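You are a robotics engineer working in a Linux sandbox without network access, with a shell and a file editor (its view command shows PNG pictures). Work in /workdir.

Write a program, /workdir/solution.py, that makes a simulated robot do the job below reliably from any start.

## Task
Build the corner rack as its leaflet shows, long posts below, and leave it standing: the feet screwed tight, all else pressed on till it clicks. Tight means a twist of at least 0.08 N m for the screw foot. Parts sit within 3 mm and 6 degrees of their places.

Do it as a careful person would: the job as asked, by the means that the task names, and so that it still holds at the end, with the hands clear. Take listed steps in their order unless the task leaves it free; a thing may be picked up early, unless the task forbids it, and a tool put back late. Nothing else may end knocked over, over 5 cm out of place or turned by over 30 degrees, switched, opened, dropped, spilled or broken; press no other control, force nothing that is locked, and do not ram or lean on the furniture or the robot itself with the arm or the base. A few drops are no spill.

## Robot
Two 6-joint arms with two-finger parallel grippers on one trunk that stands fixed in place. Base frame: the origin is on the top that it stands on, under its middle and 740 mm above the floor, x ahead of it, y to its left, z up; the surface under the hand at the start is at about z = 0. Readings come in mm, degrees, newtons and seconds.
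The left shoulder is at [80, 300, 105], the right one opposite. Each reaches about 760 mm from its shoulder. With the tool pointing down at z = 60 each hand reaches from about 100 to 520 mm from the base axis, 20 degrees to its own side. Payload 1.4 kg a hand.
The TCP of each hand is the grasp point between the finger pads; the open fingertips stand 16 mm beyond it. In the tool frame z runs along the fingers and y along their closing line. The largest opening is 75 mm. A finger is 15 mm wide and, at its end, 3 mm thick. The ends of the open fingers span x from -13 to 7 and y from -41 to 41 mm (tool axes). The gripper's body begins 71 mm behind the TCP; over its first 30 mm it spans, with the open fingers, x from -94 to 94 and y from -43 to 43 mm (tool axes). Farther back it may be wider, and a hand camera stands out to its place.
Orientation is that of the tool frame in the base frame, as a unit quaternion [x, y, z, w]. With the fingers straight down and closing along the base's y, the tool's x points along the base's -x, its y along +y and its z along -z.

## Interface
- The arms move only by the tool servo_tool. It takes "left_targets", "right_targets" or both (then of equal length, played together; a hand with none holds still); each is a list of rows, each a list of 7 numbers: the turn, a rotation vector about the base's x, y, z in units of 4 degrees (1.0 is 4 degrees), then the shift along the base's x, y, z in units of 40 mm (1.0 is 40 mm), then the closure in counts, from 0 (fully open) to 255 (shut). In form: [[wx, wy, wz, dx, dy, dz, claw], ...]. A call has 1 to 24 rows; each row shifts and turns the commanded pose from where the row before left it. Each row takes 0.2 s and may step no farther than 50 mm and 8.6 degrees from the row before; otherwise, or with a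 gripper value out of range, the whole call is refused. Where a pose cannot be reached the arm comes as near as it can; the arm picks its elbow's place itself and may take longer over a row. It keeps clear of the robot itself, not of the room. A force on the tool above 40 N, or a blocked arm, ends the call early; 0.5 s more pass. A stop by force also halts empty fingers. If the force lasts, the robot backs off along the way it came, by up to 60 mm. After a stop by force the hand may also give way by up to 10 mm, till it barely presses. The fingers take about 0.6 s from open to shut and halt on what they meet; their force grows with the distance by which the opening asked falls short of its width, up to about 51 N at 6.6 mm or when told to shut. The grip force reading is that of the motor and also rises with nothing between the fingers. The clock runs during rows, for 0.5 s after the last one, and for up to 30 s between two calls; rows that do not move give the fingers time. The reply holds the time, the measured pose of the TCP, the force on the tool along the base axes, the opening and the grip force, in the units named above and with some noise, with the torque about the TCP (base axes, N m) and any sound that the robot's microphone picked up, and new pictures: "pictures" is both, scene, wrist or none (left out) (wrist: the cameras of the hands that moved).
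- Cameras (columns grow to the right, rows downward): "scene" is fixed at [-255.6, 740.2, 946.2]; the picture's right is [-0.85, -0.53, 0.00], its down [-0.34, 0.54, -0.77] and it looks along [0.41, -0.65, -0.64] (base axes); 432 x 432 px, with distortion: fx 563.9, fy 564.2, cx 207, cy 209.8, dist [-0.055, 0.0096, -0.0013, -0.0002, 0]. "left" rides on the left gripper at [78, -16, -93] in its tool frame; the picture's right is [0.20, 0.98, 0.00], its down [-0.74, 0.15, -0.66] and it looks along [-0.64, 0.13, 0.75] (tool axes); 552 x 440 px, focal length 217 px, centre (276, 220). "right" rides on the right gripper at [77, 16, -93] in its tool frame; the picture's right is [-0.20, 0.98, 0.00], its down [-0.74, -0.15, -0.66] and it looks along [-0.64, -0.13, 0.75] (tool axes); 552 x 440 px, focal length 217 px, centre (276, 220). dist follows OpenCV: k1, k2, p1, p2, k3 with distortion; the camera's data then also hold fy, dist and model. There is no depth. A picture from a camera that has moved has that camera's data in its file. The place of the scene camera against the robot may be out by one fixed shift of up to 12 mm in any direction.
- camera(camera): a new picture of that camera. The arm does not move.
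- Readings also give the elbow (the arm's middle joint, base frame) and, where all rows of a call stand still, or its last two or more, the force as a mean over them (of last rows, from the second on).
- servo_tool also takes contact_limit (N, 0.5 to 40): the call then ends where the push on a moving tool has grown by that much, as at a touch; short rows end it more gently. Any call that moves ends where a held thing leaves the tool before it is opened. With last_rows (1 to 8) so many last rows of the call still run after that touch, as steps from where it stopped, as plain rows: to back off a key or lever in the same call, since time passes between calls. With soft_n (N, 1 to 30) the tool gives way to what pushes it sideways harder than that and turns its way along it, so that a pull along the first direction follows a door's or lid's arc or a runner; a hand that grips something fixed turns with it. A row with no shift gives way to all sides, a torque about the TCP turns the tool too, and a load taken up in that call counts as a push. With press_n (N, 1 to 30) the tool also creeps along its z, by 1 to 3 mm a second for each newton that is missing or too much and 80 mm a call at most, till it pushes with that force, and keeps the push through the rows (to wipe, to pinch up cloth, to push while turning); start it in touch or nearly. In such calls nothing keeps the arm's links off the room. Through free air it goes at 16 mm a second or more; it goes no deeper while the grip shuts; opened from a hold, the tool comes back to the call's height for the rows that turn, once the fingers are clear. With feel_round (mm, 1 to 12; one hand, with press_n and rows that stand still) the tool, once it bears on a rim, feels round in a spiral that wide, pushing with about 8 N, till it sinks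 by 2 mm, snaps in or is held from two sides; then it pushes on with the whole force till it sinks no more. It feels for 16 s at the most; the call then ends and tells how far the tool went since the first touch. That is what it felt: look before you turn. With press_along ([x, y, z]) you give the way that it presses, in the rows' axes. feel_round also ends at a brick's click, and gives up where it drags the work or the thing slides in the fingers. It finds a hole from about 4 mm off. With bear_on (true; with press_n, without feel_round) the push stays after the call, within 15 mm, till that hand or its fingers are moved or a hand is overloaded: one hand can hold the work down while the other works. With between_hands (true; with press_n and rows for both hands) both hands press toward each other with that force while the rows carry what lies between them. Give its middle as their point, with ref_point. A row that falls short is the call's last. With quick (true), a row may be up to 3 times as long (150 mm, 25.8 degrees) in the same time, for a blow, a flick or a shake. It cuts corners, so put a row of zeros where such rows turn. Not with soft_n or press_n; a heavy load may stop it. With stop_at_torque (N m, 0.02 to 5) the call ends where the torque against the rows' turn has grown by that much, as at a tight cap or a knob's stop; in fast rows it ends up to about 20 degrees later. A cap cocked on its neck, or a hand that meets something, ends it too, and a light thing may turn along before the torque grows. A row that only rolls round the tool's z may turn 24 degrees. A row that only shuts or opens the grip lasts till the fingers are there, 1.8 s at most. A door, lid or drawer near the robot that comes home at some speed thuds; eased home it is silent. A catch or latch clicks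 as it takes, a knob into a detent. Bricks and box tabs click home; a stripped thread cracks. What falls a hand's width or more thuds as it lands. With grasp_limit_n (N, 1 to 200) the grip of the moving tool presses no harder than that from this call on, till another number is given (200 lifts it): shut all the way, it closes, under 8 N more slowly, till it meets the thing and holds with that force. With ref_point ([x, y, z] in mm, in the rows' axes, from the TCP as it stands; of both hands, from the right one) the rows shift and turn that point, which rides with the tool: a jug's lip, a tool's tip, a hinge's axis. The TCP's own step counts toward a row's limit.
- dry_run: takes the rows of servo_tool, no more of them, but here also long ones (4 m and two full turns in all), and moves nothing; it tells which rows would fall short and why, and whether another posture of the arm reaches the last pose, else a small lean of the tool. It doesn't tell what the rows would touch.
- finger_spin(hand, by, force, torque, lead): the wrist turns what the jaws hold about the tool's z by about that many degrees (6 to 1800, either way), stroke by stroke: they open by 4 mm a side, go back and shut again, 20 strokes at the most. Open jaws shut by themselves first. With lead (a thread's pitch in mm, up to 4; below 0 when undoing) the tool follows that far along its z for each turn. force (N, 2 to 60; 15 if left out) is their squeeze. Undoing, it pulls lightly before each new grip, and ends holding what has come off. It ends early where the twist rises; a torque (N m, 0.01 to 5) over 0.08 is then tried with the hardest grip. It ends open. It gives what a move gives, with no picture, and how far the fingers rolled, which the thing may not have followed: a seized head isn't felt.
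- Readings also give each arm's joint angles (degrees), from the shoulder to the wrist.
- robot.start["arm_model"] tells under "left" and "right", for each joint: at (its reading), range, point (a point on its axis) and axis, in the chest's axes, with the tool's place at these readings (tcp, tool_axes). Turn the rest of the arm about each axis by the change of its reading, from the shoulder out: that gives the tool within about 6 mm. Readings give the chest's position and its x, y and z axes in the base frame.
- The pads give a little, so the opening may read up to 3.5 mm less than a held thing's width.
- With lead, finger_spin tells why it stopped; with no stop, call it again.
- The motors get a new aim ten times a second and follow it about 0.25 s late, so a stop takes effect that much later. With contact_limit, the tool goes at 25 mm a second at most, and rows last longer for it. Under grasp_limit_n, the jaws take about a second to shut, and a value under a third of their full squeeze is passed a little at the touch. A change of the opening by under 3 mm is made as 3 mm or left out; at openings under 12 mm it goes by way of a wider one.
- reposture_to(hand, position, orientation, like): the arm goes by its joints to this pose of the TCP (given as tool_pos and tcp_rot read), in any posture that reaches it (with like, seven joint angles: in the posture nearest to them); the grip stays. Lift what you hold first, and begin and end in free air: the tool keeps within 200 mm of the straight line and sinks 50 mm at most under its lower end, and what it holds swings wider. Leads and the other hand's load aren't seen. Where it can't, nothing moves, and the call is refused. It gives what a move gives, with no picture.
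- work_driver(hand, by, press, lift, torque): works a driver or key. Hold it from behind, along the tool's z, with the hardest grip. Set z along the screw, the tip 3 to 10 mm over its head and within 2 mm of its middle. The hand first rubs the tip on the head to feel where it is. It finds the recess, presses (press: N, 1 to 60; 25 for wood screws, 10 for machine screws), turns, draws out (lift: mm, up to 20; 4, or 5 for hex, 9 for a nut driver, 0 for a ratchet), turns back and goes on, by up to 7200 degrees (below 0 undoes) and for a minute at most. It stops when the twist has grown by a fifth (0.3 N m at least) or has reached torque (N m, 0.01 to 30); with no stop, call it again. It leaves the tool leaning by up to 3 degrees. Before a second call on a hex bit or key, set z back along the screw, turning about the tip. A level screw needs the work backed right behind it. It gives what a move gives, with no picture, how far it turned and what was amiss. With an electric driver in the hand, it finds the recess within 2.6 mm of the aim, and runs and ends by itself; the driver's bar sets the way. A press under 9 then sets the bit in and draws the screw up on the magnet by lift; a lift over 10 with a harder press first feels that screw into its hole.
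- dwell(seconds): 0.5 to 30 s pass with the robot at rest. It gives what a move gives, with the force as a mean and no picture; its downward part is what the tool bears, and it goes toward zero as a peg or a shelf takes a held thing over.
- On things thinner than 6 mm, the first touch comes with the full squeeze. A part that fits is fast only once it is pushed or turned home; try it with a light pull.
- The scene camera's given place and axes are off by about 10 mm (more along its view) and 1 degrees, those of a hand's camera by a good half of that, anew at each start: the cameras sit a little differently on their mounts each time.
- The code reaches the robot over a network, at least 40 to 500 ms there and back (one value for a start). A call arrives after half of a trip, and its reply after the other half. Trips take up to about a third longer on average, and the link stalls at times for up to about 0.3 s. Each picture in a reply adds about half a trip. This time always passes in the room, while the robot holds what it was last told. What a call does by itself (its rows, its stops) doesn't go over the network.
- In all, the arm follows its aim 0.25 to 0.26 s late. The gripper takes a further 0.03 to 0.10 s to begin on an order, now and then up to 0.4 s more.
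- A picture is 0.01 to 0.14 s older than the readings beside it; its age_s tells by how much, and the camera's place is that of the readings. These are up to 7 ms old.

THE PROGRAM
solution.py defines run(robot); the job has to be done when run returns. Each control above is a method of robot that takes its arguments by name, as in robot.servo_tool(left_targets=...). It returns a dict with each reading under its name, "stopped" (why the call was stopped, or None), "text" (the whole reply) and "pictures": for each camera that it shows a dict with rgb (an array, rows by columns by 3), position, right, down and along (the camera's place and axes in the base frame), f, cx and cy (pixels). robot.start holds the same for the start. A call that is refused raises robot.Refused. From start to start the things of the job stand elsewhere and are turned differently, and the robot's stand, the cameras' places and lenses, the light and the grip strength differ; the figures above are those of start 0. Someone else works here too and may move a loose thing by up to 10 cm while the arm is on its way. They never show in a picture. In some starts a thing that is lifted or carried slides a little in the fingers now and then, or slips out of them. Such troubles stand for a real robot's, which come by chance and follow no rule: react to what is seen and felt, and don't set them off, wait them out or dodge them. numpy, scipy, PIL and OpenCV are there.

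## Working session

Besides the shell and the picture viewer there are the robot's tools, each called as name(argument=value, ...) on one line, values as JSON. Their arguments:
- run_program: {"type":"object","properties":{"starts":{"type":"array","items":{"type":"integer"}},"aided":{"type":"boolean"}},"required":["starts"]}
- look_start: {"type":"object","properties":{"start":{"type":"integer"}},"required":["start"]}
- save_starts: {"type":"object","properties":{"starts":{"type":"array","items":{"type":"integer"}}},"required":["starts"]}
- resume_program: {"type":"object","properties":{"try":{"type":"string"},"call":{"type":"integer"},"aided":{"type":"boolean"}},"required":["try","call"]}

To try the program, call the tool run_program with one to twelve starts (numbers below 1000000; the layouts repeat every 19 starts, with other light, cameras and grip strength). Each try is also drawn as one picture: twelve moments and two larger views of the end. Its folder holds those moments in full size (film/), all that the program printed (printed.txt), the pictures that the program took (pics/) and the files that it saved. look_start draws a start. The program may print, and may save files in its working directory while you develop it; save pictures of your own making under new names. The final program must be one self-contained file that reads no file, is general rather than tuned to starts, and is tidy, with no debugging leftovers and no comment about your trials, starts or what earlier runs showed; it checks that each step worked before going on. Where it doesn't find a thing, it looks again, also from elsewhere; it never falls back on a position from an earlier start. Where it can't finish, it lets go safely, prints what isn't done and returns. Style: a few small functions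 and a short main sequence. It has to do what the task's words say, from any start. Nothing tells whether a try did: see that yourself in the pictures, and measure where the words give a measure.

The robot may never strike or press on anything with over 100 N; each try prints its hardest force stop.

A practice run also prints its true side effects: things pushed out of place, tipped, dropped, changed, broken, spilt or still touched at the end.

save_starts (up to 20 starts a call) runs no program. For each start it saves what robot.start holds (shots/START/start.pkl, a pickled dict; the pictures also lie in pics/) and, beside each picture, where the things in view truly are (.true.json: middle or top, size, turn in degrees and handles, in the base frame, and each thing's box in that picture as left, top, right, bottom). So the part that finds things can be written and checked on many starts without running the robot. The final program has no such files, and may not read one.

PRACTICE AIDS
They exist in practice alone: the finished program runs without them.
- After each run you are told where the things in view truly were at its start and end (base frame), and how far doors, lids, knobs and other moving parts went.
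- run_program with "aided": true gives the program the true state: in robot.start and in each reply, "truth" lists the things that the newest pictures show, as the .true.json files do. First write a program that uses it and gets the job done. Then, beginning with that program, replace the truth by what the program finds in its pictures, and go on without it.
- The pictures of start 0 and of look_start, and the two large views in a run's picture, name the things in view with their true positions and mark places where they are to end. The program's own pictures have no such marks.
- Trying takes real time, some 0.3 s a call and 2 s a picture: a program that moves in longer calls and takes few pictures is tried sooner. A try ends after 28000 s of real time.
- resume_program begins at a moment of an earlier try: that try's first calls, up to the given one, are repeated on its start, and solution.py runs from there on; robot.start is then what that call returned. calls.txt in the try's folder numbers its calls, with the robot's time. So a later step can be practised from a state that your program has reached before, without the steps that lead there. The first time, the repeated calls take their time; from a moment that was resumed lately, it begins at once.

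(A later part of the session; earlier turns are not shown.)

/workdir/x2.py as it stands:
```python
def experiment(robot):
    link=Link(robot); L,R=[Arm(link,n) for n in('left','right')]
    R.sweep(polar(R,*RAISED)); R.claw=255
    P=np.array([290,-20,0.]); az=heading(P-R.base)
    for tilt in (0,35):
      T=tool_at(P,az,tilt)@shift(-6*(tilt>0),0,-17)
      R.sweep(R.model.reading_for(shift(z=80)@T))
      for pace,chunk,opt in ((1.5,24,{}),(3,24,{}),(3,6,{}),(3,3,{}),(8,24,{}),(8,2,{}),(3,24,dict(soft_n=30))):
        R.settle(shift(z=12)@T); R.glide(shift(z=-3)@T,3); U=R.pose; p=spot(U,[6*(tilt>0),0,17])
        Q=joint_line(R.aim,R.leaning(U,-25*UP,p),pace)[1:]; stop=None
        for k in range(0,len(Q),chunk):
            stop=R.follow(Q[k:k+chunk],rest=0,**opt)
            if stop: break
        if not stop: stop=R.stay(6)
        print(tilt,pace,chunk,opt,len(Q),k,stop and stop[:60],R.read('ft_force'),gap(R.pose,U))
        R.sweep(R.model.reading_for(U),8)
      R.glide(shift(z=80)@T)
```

```bash
cd /workdir && ls && wc -l src/*.py dev.py x1.py x2.py
```

```text
build.sh
dev.py
devlib.py
geo1.py
geo2.py
geo3.pkl
geo3.py
geo4.py
geo5.py
geo6.py
kin.py
lg.py
lib.py
mont.py
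old_survey.py
pics
rec.py
runs
shots
solution.py
src
start0
t1.py
t10.py
t11.py
t12.py
t13.py
t14.py
t15.py
t16.py
t2.py
t3.py
t4.py
t5.py
t6.py
t7.py
t7a.py
t8.pkl
t8.py
t9.pkl
t9.py
tab.py
v
x1.py
x2.py
  135 src/a_geo.py
  127 src/b_shapes.py
  167 src/c_vision.py
  117 src/d_calib.py
  148 src/e_arm.py
   35 dev.py
   26 x1.py
   17 x2.py
  772 total
```

```bash
cd /workdir && cat src/a_geo.py src/b_shapes.py
```

```text
"""Builds the corner rack: feet, long posts, pink tray, short posts, white tray, finials, guard rail.

Lengths are in mm and poses are 4 x 4 matrices in the base frame. The arms are first calibrated on the
trays' hole patterns; every part is then measured in the hand cameras before it is gripped or set in.
"""
import itertools

import cv2
import numpy as np
from scipy.ndimage import map_coordinates
from scipy.optimize import least_squares
from scipy.spatial import ConvexHull, cKDTree
from scipy.spatial.transform import Rotation

UP = np.array([0.0, 0.0, 1.0])


class Trouble(Exception):
    """A step that could not be done."""


# ---------------------------------------------------------------- poses

def turn(axis, degrees):
    """Turn about axis 0, 1 or 2; an array of angles gives an array of poses."""
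    a = np.radians(degrees)
    i, j = (axis + 1) % 3, (axis + 2) % 3
    T = np.tile(np.eye(4), np.shape(a) + (1, 1))
    T[..., i, i] = T[..., j, j] = np.cos(a)
    T[..., j, i], T[..., i, j] = np.sin(a), -np.sin(a)
    return T


def shift(x=0.0, y=0.0, z=0.0):
    p = np.stack(np.broadcast_arrays(x, y, z), -1)
    T = np.tile(np.eye(4), p.shape[:-1] + (1, 1))
    T[..., :3, 3] = p
    return T


def pose(R, p):
    T = shift(*p)
    T[:3, :3] = R
    return T


def inv(T):
    return np.linalg.inv(T)


def place(T, points):
    """Points (n x 3) carried by one pose or by an array of poses."""
    return np.asarray(points, float) @ np.swapaxes(T[..., :3, :3], -1, -2) + T[..., None, :3, 3]


def spot(T, point):
    return place(T, [point])[..., 0, :]


def nudge(T, step, about=(0, 0, 0)):
    """T turned (degrees) about its own point and shifted, both along the base axes."""
    c = spot(T, about)
    return pose(Rotation.from_rotvec(step[:3], degrees=True).as_matrix(), c + step[3:]) @ shift(*-c) @ T


def gap(A, B, about=(0, 0, 0)):
    """The step that nudges B onto A."""
    w = Rotation.from_matrix((A @ inv(B))[..., :3, :3]).as_rotvec(degrees=True)
    return np.concatenate([w, spot(A, about) - spot(B, about)], -1)


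def norm(v):
    return np.linalg.norm(v, axis=-1)


def unit(v):
    return v / (norm(v)[..., None] + 1e-12)


def heading(v):
    return np.degrees(np.arctan2(v[..., 1], v[..., 0]))


def lean(T):
    """Degrees between a pose's z axis and the vertical."""
    return np.degrees(np.arccos(np.clip(T[..., 2, 2], -1, 1)))


def grid(*ranges):
    return [g.ravel() for g in np.meshgrid(*ranges, indexing="ij")]


# ---------------------------------------------------------------- arm kinematics
# Joints: swing, shoulder, elbow, wrist pitch, wrist side, roll.

UPPER_ARM, FOREARM, ELBOW_KINK, WRIST = 264.0, 252.2, 13.77, 74.0
SHOULDER, TCP_FROM_WRIST = (20.0, 0.0, 105.0), np.array([44.0, 0.0, 166.3])
JOINT_LOW = np.array([-120.0, -88, 2, -88, -88, -118])
JOINT_HIGH = np.array([120.0, 118, 175, 88, 88, 118])


def links(base, q):
    """Poses of the shoulder, elbow, pitch joint, side joint and tool."""
    q = np.moveaxis(np.asarray(q, float), -1, 0)
    shoulder = shift(*base) @ turn(2, q[0]) @ shift(*SHOULDER) @ turn(1, q[1])
    elbow = shoulder @ shift(z=UPPER_ARM) @ turn(1, q[2] - ELBOW_KINK)
    pitch = elbow @ shift(z=FOREARM) @ turn(1, q[3] + ELBOW_KINK)
    side = pitch @ shift(z=WRIST) @ turn(0, q[4])
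    return shoulder, elbow, pitch, side, side @ turn(2, q[5]) @ shift(*TCP_FROM_WRIST)


def joints_for(base, T):
    """Joint angles for tool poses; NaN where the arm is too short."""
    wrist = spot(T, -TCP_FROM_WRIST) - base
    swing = heading(wrist)
    R = (turn(2, -swing) @ T)[..., :3, :3]
    pitch = np.arctan2(R[..., 0, 2], R[..., 2, 2]) % (2 * np.pi)
    side, roll = np.arcsin(np.clip(-R[..., 1, 2], -1, 1)), np.arctan2(R[..., 1, 0], R[..., 1, 1])
    out = norm(wrist[..., :2]) - SHOULDER[0] - WRIST * np.sin(pitch)
    up = wrist[..., 2] - SHOULDER[2] - WRIST * np.cos(pitch)
    cosine = (out ** 2 + up ** 2 - UPPER_ARM ** 2 - FOREARM ** 2) / (2 * UPPER_ARM * FOREARM)
    bend = np.arccos(np.where(np.abs(cosine) <= 1, cosine, np.nan))
    upper = np.arctan2(out, up) - np.arctan2(FOREARM * np.sin(bend), UPPER_ARM + FOREARM * np.cos(bend))
    elbow = bend + np.radians(ELBOW_KINK)
    return np.degrees(np.stack([np.radians(swing), upper, elbow, pitch - upper - elbow, side, roll], -1))


def joint_room(q):
    """Degrees left to the nearest joint limit."""
    return np.nan_to_num(np.minimum(q - JOINT_LOW, JOINT_HIGH - q).min(-1), nan=-99.0)


def tool_at(point, toward, tilt=0.0, roll=0.0, side=0.0):
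    """Tool pose: straight down, then tilted so that the fingers point along the heading `toward`."""
    return shift(*point) @ turn(2, toward) @ turn(1, 180 - np.asarray(tilt)) @ turn(0, side) @ turn(2, roll)


# ---------------------------------------------------------------- shapes

def arc(radius, z, degrees, centre=(0, 0)):
    a = np.radians(degrees)
    return np.c_[centre[0] + radius * np.cos(a), centre[1] + radius * np.sin(a), np.full(len(a), z)]


def barrel(*profile, centre=(0, 0)):
    """Corners of a round piece, from (radius, z) pairs."""
    return np.vstack([arc(r, z, np.arange(0, 360, 12), centre) for r, z in profile])


def box(xs, ys, zs):
    return np.array(list(itertools.product(xs, ys, zs)), float)


def slab(outline, *heights):
    return np.array([[p[0], p[1], z] for p in outline for z in heights])


def edge(points):
    """A sharp edge as rows of point and direction."""
    return np.c_[points, unit(np.gradient(points, axis=0, edge_order=2))]


def rim(radius, z, centre, count):
    return edge(arc(radius, z, np.arange(-1, count + 1) * 360 / count, centre))[1:-1]


def surface(corners, spacing):
    """Points spread evenly over a convex piece."""
    points = []
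    for triangle in corners[ConvexHull(corners).simplices]:
        a, b, c = np.roll(triangle, 1 - norm(triangle - np.roll(triangle, 1, 0)).argmin(), 0)
        u, v = grid(*[np.linspace(0, 1, int(norm(side) * 1.5 / spacing) + 2) for side in (b - a, c - a)])
        points.append((a + u[:, None] * (b - a)) * (1 - v[:, None]) + v[:, None] * c)
    points = np.vstack(points)
    points = points[np.argsort(-norm(points - corners.mean(0)))]
    return points[np.unique(np.floor(points / spacing).astype(int) @ [1, 1000, 1000000], return_index=True)[1]]


class Shape:
    """A union of convex pieces. It is seen by its sharp edges if it has any, else by its outline."""

    def __init__(self, pieces, edges=None, spacing=2.5):
        self.pieces, self.edges = pieces, edges
        self.planes = [np.unique(ConvexHull(p).equations.round(5), axis=0) for p in pieces]
        self.skin = np.vstack([surface(p, spacing) for p in pieces])
        self.middle = (self.skin.min(0) + self.skin.max(0)) / 2
        self.reach = norm(self.skin - self.middle).max()

    def hides(self, eye, points, slack=1.5):
        """Which points lie behind the shape as seen from the eye, all in the shape's frame."""
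        rays, hidden = points - eye, np.zeros(len(points), bool)
        length = norm(rays)
        near = norm(np.cross(rays, self.middle - eye)) < self.reach * length
        for planes in self.planes if near.any() else []:
            slope = rays[near] @ planes[:, :3].T + 1e-9
            hit = -(planes[:, :3] @ eye + planes[:, 3]) / slope
            enter, leave = np.where(slope < 0, hit, 0).max(1), np.where(slope > 0, hit, 9).min(1)
            hidden[near] |= (enter < leave) & (enter < 1 - slack / length[near])
        return hidden


# A tray's frame: origin under its corner socket, x along its middle line, z up when it stands upright.
SIDE = 128.5
SOCKETS = np.array([[0, 0], [1, 1], [1, -1]]) * SIDE / np.sqrt(2)
RAIL_SOCKETS = np.array([[113.6, 57.9], [113.6, -57.9]])
TRAY_HEIGHT, WALL_TOP, FLOOR_TOP = 30.0, 27.6, 2.7
DRAINS = np.vstack([arc(r, 0, np.linspace(-33, 33, n))
                    for r, n in ((35.1, 3), (55.2, 5), (75.3, 7), (95.4, 9), (113.4, 9))])


def side_wall(sign, offset, z, lengths):
    return place(turn(2, 45 * sign), [[s, sign * offset, z] for s in lengths])


def tray_shape(rail_sockets=False):
    walls = [np.vstack([side_wall(s, d, 0, (0, SIDE)) for d in (9.0, 6.5)]) for s in (1, -1)]
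    walls += [np.vstack([arc(SIDE + d, 0, [a, a + 15]) for d in (9.5, 7.0)]) for a in range(-45, 45, 15)]
    pieces = [slab(w, 0, WALL_TOP) for w in walls] + [slab(np.vstack(walls), 0, FLOOR_TOP)]
    pieces += [barrel((10.4, 0), (10.4, TRAY_HEIGHT), centre=c) for c in SOCKETS]
    edges = [rim(r, z, c, 8) for c in DRAINS for r, z in ((2.7, 0.6), (3.2, FLOOR_TOP))]
    edges += [rim(8.7, z, c, 32) for c in SOCKETS for z in (0, TRAY_HEIGHT)]
    for out, z in ((9.0, 0.3), (9.0, WALL_TOP), (6.4, WALL_TOP)):
        edges += [edge(side_wall(s, out, z, np.linspace(14, SIDE - 14, 20))) for s in (1, -1)]
        edges += [edge(arc(SIDE + out, z, np.linspace(-38, 38, 36)))]
    if rail_sockets:
        pieces += [barrel((6.0, 0), (6.0, TRAY_HEIGHT), centre=c) for c in RAIL_SOCKETS]
        edges += [rim(4.9, TRAY_HEIGHT, c, 16) for c in RAIL_SOCKETS]
    return Shape(pieces, np.vstack(edges))


TRAY, TOP_TRAY = tray_shape(), tray_shape(rail_sockets=True)

# A finger's frame is the tool's, moved out to its pad; it is given for the finger on the +y side.
FINGER_LAYERS = [box((-8, 6), (0, 3), [17]), box((-26, 6), (0, 7), [0]), box((-46, 7), (0, 14), [-20]),
                 box((-68, 8), (0, 30), [-37]), box((-100, 10), (0, 30), [-50, -65])]
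FINGERS = {sign: Shape([np.vstack(pair) * [1, sign, 1] for pair in zip(FINGER_LAYERS, FINGER_LAYERS[1:])], spacing=9)
           for sign in (1, -1)}
PALM = Shape([box((-95, 14), (-46, 46), (-85, -62))], spacing=12)
FINGERTIP, OPEN = np.array([4.8, 39.7, 17.2]), 75.0


class Part:
    """A thing on the table, in the rack or in a hand; its pose is kept relative to what carries it."""

    def __init__(self, name, shape, T):
        self.name, self.shape, self.carrier, self.offset = name, shape, None, T

    @property
    def pose(self):
        return self.offset if self.carrier is None else self.carrier.pose @ self.offset

    @pose.setter
    def pose(self, T):
        self.offset = T if self.carrier is None else inv(self.carrier.pose) @ T

    @property
    def middle(self):
        return spot(self.pose, self.shape.middle)

    def hand_to(self, carrier):
        T, self.carrier = self.pose, carrier
        self.pose = T
```

```bash
cd /workdir && cat src/c_vision.py src/d_calib.py
```

```text
# ---------------------------------------------------------------- pictures

FOCAL, CENTRE, SIZE = 217.0, np.array([275.5, 219.5]), np.array([552, 440])


def pixels(points):
    """Pixels of points given in the camera's frame."""
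    return FOCAL * points[..., :2] / np.maximum(points[..., 2:], 1.0) + CENTRE


def sample(image, at):
    """An image's values at pixel positions."""
    if image.ndim == 3:
        return np.stack([sample(image[..., c], at) for c in range(image.shape[2])], -1)
    return map_coordinates(image, [at[..., 1], at[..., 0]], order=1, mode="nearest")


class Shot:
    """A picture from a hand's camera, with the hand's state when it was taken."""

    def __init__(self, arm, rgb):
        self.arm, self.rgb, self.reading, self.opening = arm, rgb, arm.reading, arm.opening
        self.tones = np.log(cv2.GaussianBlur(rgb.astype("f4"), (0, 0), 0.5) + 12)
        self.locate()

    def locate(self):
        self.tool = self.arm.model.true_pose(self.reading)
        self.camera = self.tool @ self.arm.model.mount

    def project(self, points):
        return pixels(place(inv(self.camera), points))

    def on_level(self, at, z):
        """Where the rays through these pixels meet the level z."""
        rays = np.c_[(at - CENTRE) / FOCAL, np.ones(len(at))] @ self.camera[:3, :3].T
        return self.camera[:3, 3] + rays * ((z - self.camera[2, 3]) / np.minimum(rays[:, 2], -1e-3))[:, None]

    def sees(self, points, blockers=(), slack=1.5):
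        """Which points are in the picture and hidden neither by the hand nor by a (shape, pose) blocker."""
        local = place(inv(self.camera), points)
        seen = (local[:, 2] > 20) & (np.abs(pixels(local) - CENTRE) < SIZE / 2 - 4).all(1)
        hand = [(FINGERS[s], self.tool @ shift(y=s * self.opening / 2)) for s in (1, -1)] + [(PALM, self.tool)]
        for shape, T in hand + list(blockers):
            seen[seen] = ~shape.hides(spot(inv(T), self.camera[:3, 3]), place(inv(T), points[seen]), slack)
        return seen


def sharp_edges(shot, shape, T, blockers):
    """The visible edge points of a shape (in its frame) and their normals in the picture."""
    edges = shape.edges[shot.sees(place(T, shape.edges[:, :3]), [(shape, T), *blockers])]
    along = unit(shot.project(place(T, edges[:, :3] + 0.1 * edges[:, 3:])) - shot.project(place(T, edges[:, :3])))
    return edges[:, :3], along[:, ::-1] * [-1, 1]


def strongest_step(shot, at, normals, span):
    """For each pixel, the place of the strongest change of tone along its normal, and whether there is one."""
    offsets = np.arange(-span - 0.5, span + 0.51, 0.25)
    tones = sample(shot.tones, at[:, None] + offsets[:, None] * normals[:, None])
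    change, offsets = norm(tones[:, 4:] - tones[:, :-4]), offsets[2:-2]
    best, height = change.argmax(1), change.max(1)
    peak = np.clip(change - 0.7 * height[:, None], 0, None) * (np.abs(offsets - offsets[best, None]) < 1.3)
    found = (best > 0) & (best < len(offsets) - 1) & (height > 0.05)
    return at + ((peak * offsets).sum(1) / (peak.sum(1) + 1e-9))[:, None] * normals, found


def edge_equations(shot, shape, T, blockers, span):
    """Pixel misses of a shape's edges, their derivatives by a nudge about its middle, and the points tried."""
    points, normals = sharp_edges(shot, shape, T, blockers)
    points = place(T, points)
    at = shot.project(points)
    target, found = strongest_step(shot, at, normals, span)
    slopes = np.stack([((shot.project(points + 0.01 * e) - at) * normals).sum(1) / 0.01 for e in np.eye(3)], 1)
    slopes = np.c_[np.radians(np.cross(points - spot(T, shape.middle), slopes)), slopes]
    return ((target - at) * normals).sum(1)[found], slopes[found], len(points)


class Fit:
    """A shape's pose, refined on its edges. `doubt` gives the degrees and mm by which the guess may be out."""

    def __init__(self, shape, guess, shots, doubt, blockers=(), spans=(4, 3, 2, 2, 1.5, 1.5)):
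        self.pose, prior = guess, np.diag(1.0 / np.square(doubt))
        for span in spans:
            misses, slopes, tried = zip(*[edge_equations(s, shape, self.pose, blockers, span) for s in shots])
            misses, slopes = np.concatenate(misses), np.vstack(slopes)
            drift, step = gap(self.pose, guess, shape.middle), np.zeros(6)
            for _ in range(4):
                weighted = slopes.T / (1 + ((misses - slopes @ step) / (span / 4)) ** 2)
                self.certainty = weighted @ slopes
                step = np.linalg.solve(self.certainty + prior, weighted @ misses - prior @ drift)
            self.pose = nudge(self.pose, step, shape.middle)
        self.hits = int((np.abs(misses - slopes @ step) < 0.8).sum())
        self.quality = self.hits / max(sum(tried), 1)


# ---------------------------------------------------------------- finding trays

def round_spots(shot):
    """Centres of the small spots that are darker than their surroundings in some colour."""
    darker = (np.log(cv2.medianBlur(shot.rgb, 25).astype("f4") + 12) - shot.tones).max(2) > 0.22
    _, _, stats, centres = cv2.connectedComponentsWithStats(darker.astype("u1"), connectivity=4)
    w, h, area = stats[:, 2:].T
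    return centres[(area > 5) & (area < 300) & (area > 0.5 * w * h) & (np.maximum(w, h) < 2.8 * np.minimum(w, h))]


def drain_matches(points):
    """Ways to lay a tray's drain holes on points of a level, best first, as (point, hole) index arrays."""
    holes, seen = DRAINS[:, 0] + 1j * DRAINS[:, 1], points[:, 0] + 1j * points[:, 1]
    a, b = np.nonzero(np.abs(np.abs(holes[:, None] - holes) - 20) < 4)
    i, j = np.nonzero(np.triu(np.abs(np.abs(seen[:, None] - seen) - 21) < 7))
    if len(i) < 8:
        return []
    picks = np.linspace(0, len(i) - 1, min(len(i), 60)).astype(int)
    i, j = i[picks, None], j[picks, None]
    factor = (seen[j] - seen[i]) / (holes[b] - holes[a])
    laid = (seen[i][..., None] + factor[..., None] * (holes - holes[a, None])).reshape(-1, len(holes))
    distance, nearest = cKDTree(points[:, :2]).query(np.stack([laid.real, laid.imag], -1))
    close = distance < 3.5
    return [(nearest[k][close[k]], np.flatnonzero(close[k]))
            for k in np.argsort(-np.exp(-(distance / 3) ** 2).sum(1))[:150] if close[k].sum() >= 8]


def pose_from_drains(shot, spots, pairs, z):
    """The pose of a tray, seen from the side whose floor lies at z in its frame, and the spots that it explains."""
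    holes, (used, matched) = DRAINS * [1, 1 if z else -1, 1] + z * UP, pairs
    lens = np.array([[FOCAL, 0, CENTRE[0]], [0, FOCAL, CENTRE[1]], [0, 0, 1]])
    for limit in (4, 2.5, 1.5):
        if len(used) < 8:
            return None, used
        _, w, p = cv2.solvePnP(holes[matched], spots[used], lens, None, flags=cv2.SOLVEPNP_SQPNP)
        T = pose(Rotation.from_rotvec(w.ravel()).as_matrix(), p.ravel())
        distance, nearest = cKDTree(spots).query(pixels(place(T, holes)))
        used, matched = nearest[distance < limit], np.flatnonzero(distance < limit)
    return shot.camera @ T, used


def tray_name(shot, T):
    """A tray's name by the colour of its floor."""
    floor = place(T, np.vstack([arc(r, 1, np.linspace(-30, 30, 15)) for r in (46, 66, 86, 105)]))
    floor = floor[shot.sees(floor)]
    if len(floor) < 10:
        return None
    red, green, blue = np.median(sample(shot.tones, shot.project(floor)), axis=0) - shot.arm.table_tone
    return "pink" if red - 2 * green + blue > 0.22 else "grey" if green < 0.2 else "white"


def trays_in(shot):
    """The trays that a picture shows well, as a dict of name and fit."""
    spots, found = round_spots(shot), {}
    for _ in range(3):
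        if len(spots) < 12:
            break
        options = [(*pose_from_drains(shot, spots, pairs, FLOOR_TOP), pairs)
                   for pairs in drain_matches(shot.on_level(spots, 15))[:25]]
        if not options:
            break
        upright, used, pairs = max(options, key=lambda option: len(option[1]))
        if len(used) < 13:
            break
        name, inverted = tray_name(shot, upright), upright @ shift(z=FLOOR_TOP) @ turn(0, 180)
        shape = TOP_TRAY if name == "white" else TRAY
        fit = max((Fit(shape, T, [shot], [3] * 3 + [5] * 3) for T in (upright, inverted)), key=lambda f: f.hits)
        if name and fit.quality > 0.55 and name not in found:
            found[name] = fit
        spots = np.delete(spots, used, axis=0)
    return found


# ---------------------------------------------------------------- calibration

SAG = np.array([0.0, 0.04, 0.0, 0.4, 0.9, 0.0])  # degrees by which each joint gives way to a N m
BASE_PITCH = -0.9
# Likely size of the joint offsets, of the camera's turn and shift on its mount, and of the base's turn and shift.
CALIBRATION_DOUBT = np.r_[0.4, 0.3, 0.5, 2.5, 1.5, 2.0, [0.5] * 3, [6.0] * 3, 0.2, 0.3, 0.05, [0.7] * 3]


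def sag(q):
    """Degrees by which the joints yield to the arm's own weight."""
    *frames, tool = links((0, 0, 0), q)
    at = [T[..., :3, 3] for T in frames]
    weights = [((at[0] + at[1]) / 2, 13), ((at[1] + at[2]) / 2, 10), (at[3], 5), (spot(tool, (-44, 0, -120)), 10)]
    torques = np.zeros(np.shape(q))
    for j, (T, axis) in enumerate(zip(frames, (1, 1, 1, 0))):
        moment = sum(newtons * (centre - at[j]) / 1000 for centre, newtons in weights[j:])
        torques[..., j + 1] = (np.cross(moment, -UP) * T[..., :3, axis]).sum(-1)
    return torques * SAG


class Calibration:
    """Tells where a hand and its camera truly are from the joint readings, which hold at the home pose."""

    def __init__(self, base, home, given_mount, errors=np.zeros(18)):
        self.base, self.home, self.given_mount, self.errors = base, home, given_mount, errors
        self.offsets, self.mount = errors[:6], nudge(given_mount, errors[6:12])
        self.frame = nudge(np.eye(4), errors[12:] + [0, BASE_PITCH, 0, 0, 0, 0], base)
        drift = links(base, home)[-1][:3, 3] - self.true_pose(home)[:3, 3]
        self.frame = shift(*(drift + errors[15:])) @ self.frame

    def with_errors(self, errors):
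        return Calibration(self.base, self.home, self.given_mount, errors)

    def true_links(self, reading):
        return [self.frame @ T for T in links(self.base, reading + self.offsets + sag(reading))]

    def true_pose(self, reading):
        return self.true_links(reading)[-1]

    def reading_for(self, T):
        q = joints_for(self.base, inv(self.frame) @ T) - self.offsets
        return q - sag(q)

    def room(self, reading):
        """Degrees left to the nearest joint limit, by the readings and in truth."""
        return np.minimum(joint_room(reading), joint_room(reading + self.offsets) + 1)


def table_tone(shots):
    """The table's colour as one camera shows it."""
    table = np.stack(grid(np.arange(100, 540, 10), np.arange(-420, 250, 10), [0]), 1)
    return np.median(np.vstack([sample(s.tones, s.project(table[s.sees(table)])) for s in shots]), axis=0)


def fingertip_pixels(shots):
    """The ends of the open fingers: the top corners of what stays dark while the hand moves."""
    steady = np.percentile([s.tones[..., 0] for s in shots], 75, axis=0) - shots[0].arm.table_tone[0]
    dark = cv2.resize(steady.astype("f4"), None, fx=4, fy=4) < -0.7
    _, labels, stats, _ = cv2.connectedComponentsWithStats(dark.astype("u1"))
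    rows, columns = np.nonzero(labels == 1 + stats[1:, 4].argmax())
    tips = []
    for _ in range(2):
        end = (rows < rows.min() + 10) & (np.abs(columns - columns[rows.argmin()]) < 80)
        tips.append([columns[end].mean(), rows.min()])
        other = np.abs(columns - tips[-1][0]) > 330
        rows, columns = rows[other], columns[other]
    return (np.array(sorted(tips)) + 0.5) / 4 - 0.5


def laid_flat(T, shape):
    """The nearest pose in which a tray lies on the table, either way up."""
    x, y, _ = spot(T, shape.middle)
    return shift(x, y, TRAY_HEIGHT / 2) @ turn(2, heading(T[:3, 0])) @ turn(0, 180 * (lean(T) > 90)) @ shift(*-shape.middle)


class Sighting:
    """A tray's pose in one camera's frame, with the weights that its fit deserves."""

    def __init__(self, name, shot, fit):
        self.name, self.arm, self.reading = name, shot.arm, shot.reading
        self.seen, self.flat = inv(shot.camera) @ fit.pose, laid_flat(fit.pose, TRAY)
        self.weights = inv(np.linalg.cholesky(inv(fit.certainty) + np.diag([0.15] * 3 + [0.4] * 3) ** 2))


def calibrate(arms, sightings, fingertips):
    """Fits the arms' errors so that all sightings of each tray agree. Returns the trays' poses."""
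    trays = {}
    for name in {s.name for s in sightings}:
        poses = np.array([s.flat for s in sightings if s.name == name])
        trays[name] = min(poses, key=lambda T: norm(gap(poses, T, TRAY.middle)).sum())
    sightings = [s for s in sightings if norm(gap(s.flat, trays[s.name], TRAY.middle)) < 70]
    own = [[s for s in sightings if s.arm is arm] for arm in arms]
    if min(map(len, own)) < 5:
        raise Trouble("too few views of the trays to calibrate the arms")

    def unpack(x):
        models = [arm.model.with_errors(e * CALIBRATION_DOUBT) for arm, e in zip(arms, x[:36].reshape(2, 18))]
        return models, {name: nudge(T, np.r_[0, 0, step, 0], TRAY.middle)
                        for (name, T), step in zip(trays.items(), x[36:].reshape(-1, 3))}

    def misses(x):
        models, poses = unpack(x)
        out = []
        for model, views, tips in zip(models, own, fingertips):
            seen = model.true_pose(np.array([s.reading for s in views])) @ model.mount @ [s.seen for s in views]
            errors = gap(seen, np.array([poses[s.name] for s in views]), TRAY.middle)
            errors = np.einsum("nij,nj->ni", [s.weights for s in views], errors)
            out.append((errors / (1 + norm(errors)[:, None] ** 2 / 25) ** 0.25).ravel())
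            out.append((pixels(place(inv(model.mount), [FINGERTIP * [1, -1, 1], FINGERTIP])) - tips).ravel() / 0.5)
        return np.concatenate([x[:36], *out])

    models, poses = unpack(least_squares(misses, np.zeros(36 + 3 * len(trays)), ftol=1e-5).x)
    for arm, model in zip(arms, models):
        arm.model = model
    return poses
```

```bash
cd /workdir && cat src/e_arm.py dev.py x1.py x2.py build.sh lg.py tab.py
```

```text
# ---------------------------------------------------------------- driving the arms

BASES = {"left": np.array([60.0, 300.0, 0.0]), "right": np.array([60.0, -300.0, 0.0])}
GIVE = np.degrees(1 / np.array([80.0, 80, 80, 10, 10, 10]))  # degrees off its aim at which a joint gives one N m
PLAY = np.array([0.8, 1.2, 1.5, 2.5, 2.0, 2.0])  # most degrees by which friction holds a joint off its aim
ROW_UNITS, ROW_TURN, ROW_SHIFT = np.array([4, 4, 4, 40, 40, 40]), 7.0, 30.0


class Link:
    """The robot's controls, keeping the newest readings and the sounds heard."""

    def __init__(self, robot):
        self.robot, self.state, self.sounds = robot, robot.start, []

    def call(self, control, **arguments):
        try:
            self.state = getattr(self.robot, control)(**arguments)
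        except self.robot.Refused as refusal:
            raise Trouble(f"the robot refused {control}: {refusal}") from refusal
        self.sounds += [str(value) for key, value in self.state.items() if "sound" in key]
        return self.state


class Arm:
    """One arm. Poses given to it are true poses; it works out the readings that belong to them."""

    def __init__(self, link, name):
        self.link, self.name, self.base, self.claw, self.table_tone = link, name, BASES[name], 0, None
        self.aim, picture = self.reading, link.state["pictures"][name]
        camera = pose(np.transpose([picture[k] for k in ("right", "down", "along")]), picture["position"])
        self.model = Calibration(self.base, self.reading, inv(self.read_pose) @ camera)

    def read(self, key):
        return self.link.state[f"{self.name}_{key}"]

    @property
    def read_pose(self):
        return pose(Rotation.from_quat(self.read("tcp_rot")).as_matrix(), self.read("tool_pos"))

    @property
    def reading(self):
        return joints_for(self.base, self.read_pose)

    @property
    def pose(self):
        return self.model.true_pose(self.reading)

    @property
    def opening(self):
        return self.read("gripper_width")

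    def look(self):
        return Shot(self, self.link.robot.camera(camera=self.name)["pictures"][self.name]["rgb"])

    def follow(self, aims, rest=1, **options):
        """Commands these joint readings one after another, then rests. Returns why it was stopped, if it was."""
        aims = np.vstack([self.aim, *aims, *[aims[-1]] * rest])
        if not np.isfinite(aims).all():
            raise Trouble(f"the {self.name} arm is too short for its goal")
        poses = links(self.base, aims)[-1]
        rows = [[*map(float, step / ROW_UNITS), self.claw] for step in gap(poses[1:], poses[:-1])]
        for first in range(0, len(rows), 24):
            reply = self.link.call("servo_tool", **{f"{self.name}_targets": rows[first:first + 24]}, **options)
            stopped = reply["stopped"] or any("out of reach" in key for key in reply) and "out of reach"
            if stopped:
                self.aim = self.reading
                return stopped
        self.aim = aims[-1]
        return None

    def sweep(self, aim, pace=ROW_SHIFT, **options):
        """Moves the joints evenly to the given readings."""
        return self.follow(joint_line(self.aim, aim, pace)[1:], **options)

    def glide(self, T, pace=10.0, **options):
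        """Moves the tool along a straight line, by at most `pace` mm a row."""
        start = self.model.true_pose(self.aim)
        step = gap(T, start)
        count = int(max(norm(step[:3]) / min(pace / 2, ROW_TURN), norm(step[3:]) / pace)) + 1
        line = np.array([nudge(start, step * k / count) for k in range(1, count + 1)])
        return self.follow(self.model.reading_for(line), **options)

    def settle(self, T, within=0.7, about=(0, 0, 0)):
        """Glides to a pose and takes out what the joints' friction leaves over."""
        goal, stopped = self.model.reading_for(T), self.glide(T)
        for _ in range(5):
            miss = gap(T, self.pose, about)
            if stopped or max(norm(miss[:3]), norm(miss[3:])) < within:
                break
            stopped = self.sweep(goal + np.clip(self.aim - self.reading, -PLAY, PLAY))
        return stopped

    def leaning(self, T, force, point):
        """The aims with which the soft joints hold the tool at poses T while it pushes on a point with a force."""
        q = self.model.reading_for(T)
        moved = self.model.true_pose(q[..., None, :] + np.eye(6) * 0.01) @ inv(T)[..., None, :, :]
        levers = (spot(moved, point) - point) / np.radians(0.01) / 1000
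        return q + (GIVE + SAG) * (levers @ force)

    def stay(self, rows=3, **options):
        return self.follow([self.aim], rows - 1, **options)

    def open_to(self, width):
        self.claw = int(round(255 * (1 - min(width, OPEN) / OPEN)))
        self.stay()

    def grip(self, newtons=200):
        self.claw = 255
        self.stay(7, grasp_limit_n=newtons)


def joint_line(start, goal, pace=ROW_SHIFT):
    """Readings between two postures, close enough together to be rows."""
    if not np.isfinite(goal).all():
        raise Trouble("a goal lies out of reach")
    poses = links((0, 0, 0), np.linspace(start, goal, 21))[-1]
    steps = gap(poses[1:], poses[:-1]) * 20
    return np.linspace(start, goal, int(max(norm(steps[:, :3]).max() / ROW_TURN, norm(steps[:, 3:]).max() / pace)) + 2)


# Survey views as distance and heading from the arm's base, height, tilt, roll and side tilt.
SURVEY = {
    "right": [(420, 18, 180, 22), (430, -4, 180, 22), (330, -6, 165, 9), (230, -8, 160, 4), (150, -8, 150, 6),
              (170, 25, 150, 3), (190, 55, 145, 0), (300, 10, 165, 8), (300, 45, 145, 2), (390, 40, 150, 15),
              (330, 35, 135, 5, 60), (330, 35, 135, 5, -60), (330, 35, 135, 10, 0, 25), (330, 35, 135, 10, 0, -25),
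              (400, 32, 135, 35), (270, 30, 140, 0, 30), (270, 30, 140, 0, -30), (340, 62, 140, 5), (420, 58, 150, 20)],
    "left": [(420, -25, 150, 18), (320, -35, 145, 3), (200, -50, 145, 0), (290, -65, 145, 0), (400, -50, 150, 15),
             (270, -45, 130, 0, 60), (270, -45, 130, 0, -60), (270, -45, 130, 5, 0, 25), (270, -45, 130, 5, 0, -25),
             (330, -45, 130, 35)]}
RAISED, PARKED = (337, 0, 165, 10), (250, 0, 200, 20)


def polar(arm, distance, toward, z, *angles):
    """The readings for a tool pose given as in SURVEY."""
    return arm.model.reading_for(tool_at(arm.base + arc(distance, z, [toward])[0], toward, *angles))


def survey(arm):
    """Pictures of the table from above; the arm ends parked."""
    shots = []
    for view in SURVEY[arm.name]:
        arm.sweep(polar(arm, *view))
        shots.append(arm.look())
    arm.sweep(polar(arm, *PARKED))
    arm.table_tone = table_tone(shots)
    return shots


# ======== DEV
import pickle as _pk, time as _t, traceback as _tb
np.set_printoptions(precision=1,suppress=True,linewidth=200)
class Rec:
    def __init__(s,robot):
        s._r=robot; s.start=robot.start; s.Refused=robot.Refused; s.log=[dict(robot.start,call='start',kw={})]
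    def __getattr__(s,n):
        def f(**kw):
            r=getattr(s._r,n)(**kw); s.log.append(dict(r,call=n,kw=kw)); return r
        return f
    def save(s): _pk.dump(s.log,open('log.pkl','wb'))
def run(robot):
    robot=Rec(robot)
    try: experiment(robot)
    except Exception: print(_tb.format_exc())
    robot.save()
def begin(robot):
    link=Link(robot); arms=[Arm(link,n) for n in('left','right')]
    for a in arms: a.sweep(polar(a,*RAISED))
    shots=[survey(a) for a in arms]
    sightings=[Sighting(n,s,f) for S in shots for s in S for n,f in trays_in(s).items()]
    trays=calibrate(arms,sightings,[fingertip_pixels(S) for S in shots])
    return link,arms,trays,shots
class X:
    def __init__(s,robot,quiet=True):
        s.robot=robot; s.link,(s.L,s.R),s.trays,s.shots=begin(robot)
    def tr(s,n): return [t for t in s.robot.start['truth'] if n in t['name']]
    def now(s,*ns):
        r=s.robot.camera(camera='scene'); return [t for t in r['truth'] if any(n in t['name'] for n in ns)]
    def show(s,tag,a,*ns):
        st=s.link.state; extra={k[:30]:str(v)[:50] for k,v in st.items() if not k.startswith(('left_','right_','chest','truth','pictures','text','right joints','left joints','time','stopped in','stops so')) and v is not None}
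        print(len(s.robot.log)-1,tag,a.pose[:3,3],'w',a.opening,'F',a.read('ft_force'),a.read('ft_torque'),extra or '',' '.join('%d,%d,%d/%d/%d'%(*t['centre'],t['yaw'],t['tilt']) for t in s.now(*ns) if t['centre'][2]!=23) if ns else '')
    def go(s,a,T): return a.sweep(a.model.reading_for(T))
def experiment(robot):
    x=X(robot); L,R=x.L,x.R; G=x.trays['grey']
    f=np.array(x.tr('foot')[0]['centre']); az=heading(f-R.base)
    x.go(R,tool_at([f[0],f[1],135],az)); R.open_to(50)
    R.settle(tool_at([f[0],f[1],43],az)); R.grip(30)
    R.glide(tool_at([f[0],f[1],135],az))
    h=spot(G,[75,30,0]); al=heading(h-L.base)
    T=tool_at(h,al,42)@shift(8,0,-17)
    L.open_to(60); x.go(L,shift(z=80)@T); L.settle(shift(z=4)@T); x.show('left above',L)
    L.sweep(L.leaning(T,-12*UP,h),3,rest=3); x.show('left press',L,'grey')
    s=spot(G,[*SOCKETS[2],0]); az=heading(s-R.base)
    x.go(R,tool_at([s[0],s[1],135],az,5))
    at=lambda z,roll: tool_at([s[0],s[1],z],az,0,roll)
    R.settle(at(70,-60),.5); x.show('above',R); L.look()
    R.sweep(R.leaning(at(62,-60),-3*UP,s),2,rest=3); z=R.pose[2,3]; x.show('press',R,'foot')
    grips=[5]*21+[7,10,14,20,30,50,50]
    for k in range(28):
        stop=R.follow(R.leaning(at(z,np.linspace(-60,60 if k<21 else -30,19)),-3*UP*(k<2),s),rest=3); lag=R.aim-R.reading
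        if k>16 or stop: x.show(f'turn {k} {grips[k]} {R.read("grip_force")} {lag[5]:.2f}',R,'foot','grey')
        if stop and k>20: break
        R.claw=125; R.stay(); z=52
        if L.read('ft_force')[2]<4: L.aim=L.reading; L.sweep(L.leaning(T,-12*UP,h),3,rest=3); x.show('left again',L,'grey')
        if k==27: break
        R.follow(R.model.reading_for(at(z,np.linspace(60 if k<21 else -30,-60,19)))); R.grip(grips[k+1])
        if R.opening<20: break
    R.open_to(40); R.glide(shift(z=40)@R.pose); L.look(); x.show('left',L,'grey','foot'); print(x.link.sounds)
def experiment(robot):
    link=Link(robot); L,R=[Arm(link,n) for n in('left','right')]
    R.sweep(polar(R,*RAISED)); R.claw=255
    P=np.array([290,-20,0.]); az=heading(P-R.base)
    for tilt in (0,35):
      T=tool_at(P,az,tilt)@shift(-6*(tilt>0),0,-17)
      R.sweep(R.model.reading_for(shift(z=80)@T))
      for pace,chunk,opt in ((1.5,24,{}),(3,24,{}),(3,6,{}),(3,3,{}),(8,24,{}),(8,2,{}),(3,24,dict(soft_n=30))):
        R.settle(shift(z=12)@T); R.glide(shift(z=-3)@T,3); U=R.pose; p=spot(U,[6*(tilt>0),0,17])
        Q=joint_line(R.aim,R.leaning(U,-25*UP,p),pace)[1:]; stop=None
        for k in range(0,len(Q),chunk):
            stop=R.follow(Q[k:k+chunk],rest=0,**opt)
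            if stop: break
        if not stop: stop=R.stay(6)
        print(tilt,pace,chunk,opt,len(Q),k,stop and stop[:60],R.read('ft_force'),gap(R.pose,U))
        R.sweep(R.model.reading_for(U),8)
      R.glide(shift(z=80)@T)
#!/bin/sh
# usage: build.sh [extra dev files...]  -> solution.py ; always also writes lib.py (for offline tests)
cd /workdir && cat src/*.py > lib.py && cat src/*.py "$@" > solution.py
import pickle,sys,numpy as np
from PIL import Image, ImageDraw
def load(run):
    import glob
    return pickle.load(open(glob.glob(f'runs/{int(run):03d}_*/log.pkl')[0],'rb'))
def montage(ims,out,cols=3,sc=1,labels=None):
    ims=[Image.fromarray(np.ascontiguousarray(i)) for i in ims]
    ims=[i.resize((int(i.width*sc),int(i.height*sc)),Image.LANCZOS) for i in ims]
    w=max(i.width for i in ims);h=max(i.height for i in ims)
    W=Image.new('RGB',(w*cols,h*((len(ims)+cols-1)//cols)))
    for k,i in enumerate(ims):
        if labels: ImageDraw.Draw(i).text((3,3),str(labels[k]),fill=(255,255,0))
        W.paste(i,(w*(k%cols),h*(k//cols)))
    W.save(out)
def ld(run,s):
    return pickle.load(open(f'runs/{int(run):03d}_start{s}/log.pkl','rb'))
import json,glob,pickle,numpy as np
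for s in range(19):
    T={}
    print('---',s)
    d=pickle.load(open(f'shots/{s}/start.pkl','rb'))
    p=d['pictures']['scene']
    print('cam',p['position'],p['along'],p['f'],p['rgb'].shape, d['pictures']['left']['f'],d['pictures']['right']['f'],d['pictures']['left']['rgb'].shape, d['chest position'], d['left_tool_pos'])
    seen=set()
    for c in ['scene','right','left']:
        for t in json.load(open(f'shots/{s}/pics/000_{c}.true.json'))['things']:
            k=(t['name'],tuple(t['centre']))
            if k in seen: continue
            seen.add(k)
            T.setdefault(t['name'],[]).append((tuple(int(x) for x in t['centre']),int(t['yaw']),t['tilt']))
    for k in sorted(T): print('  ',k,T[k])
```

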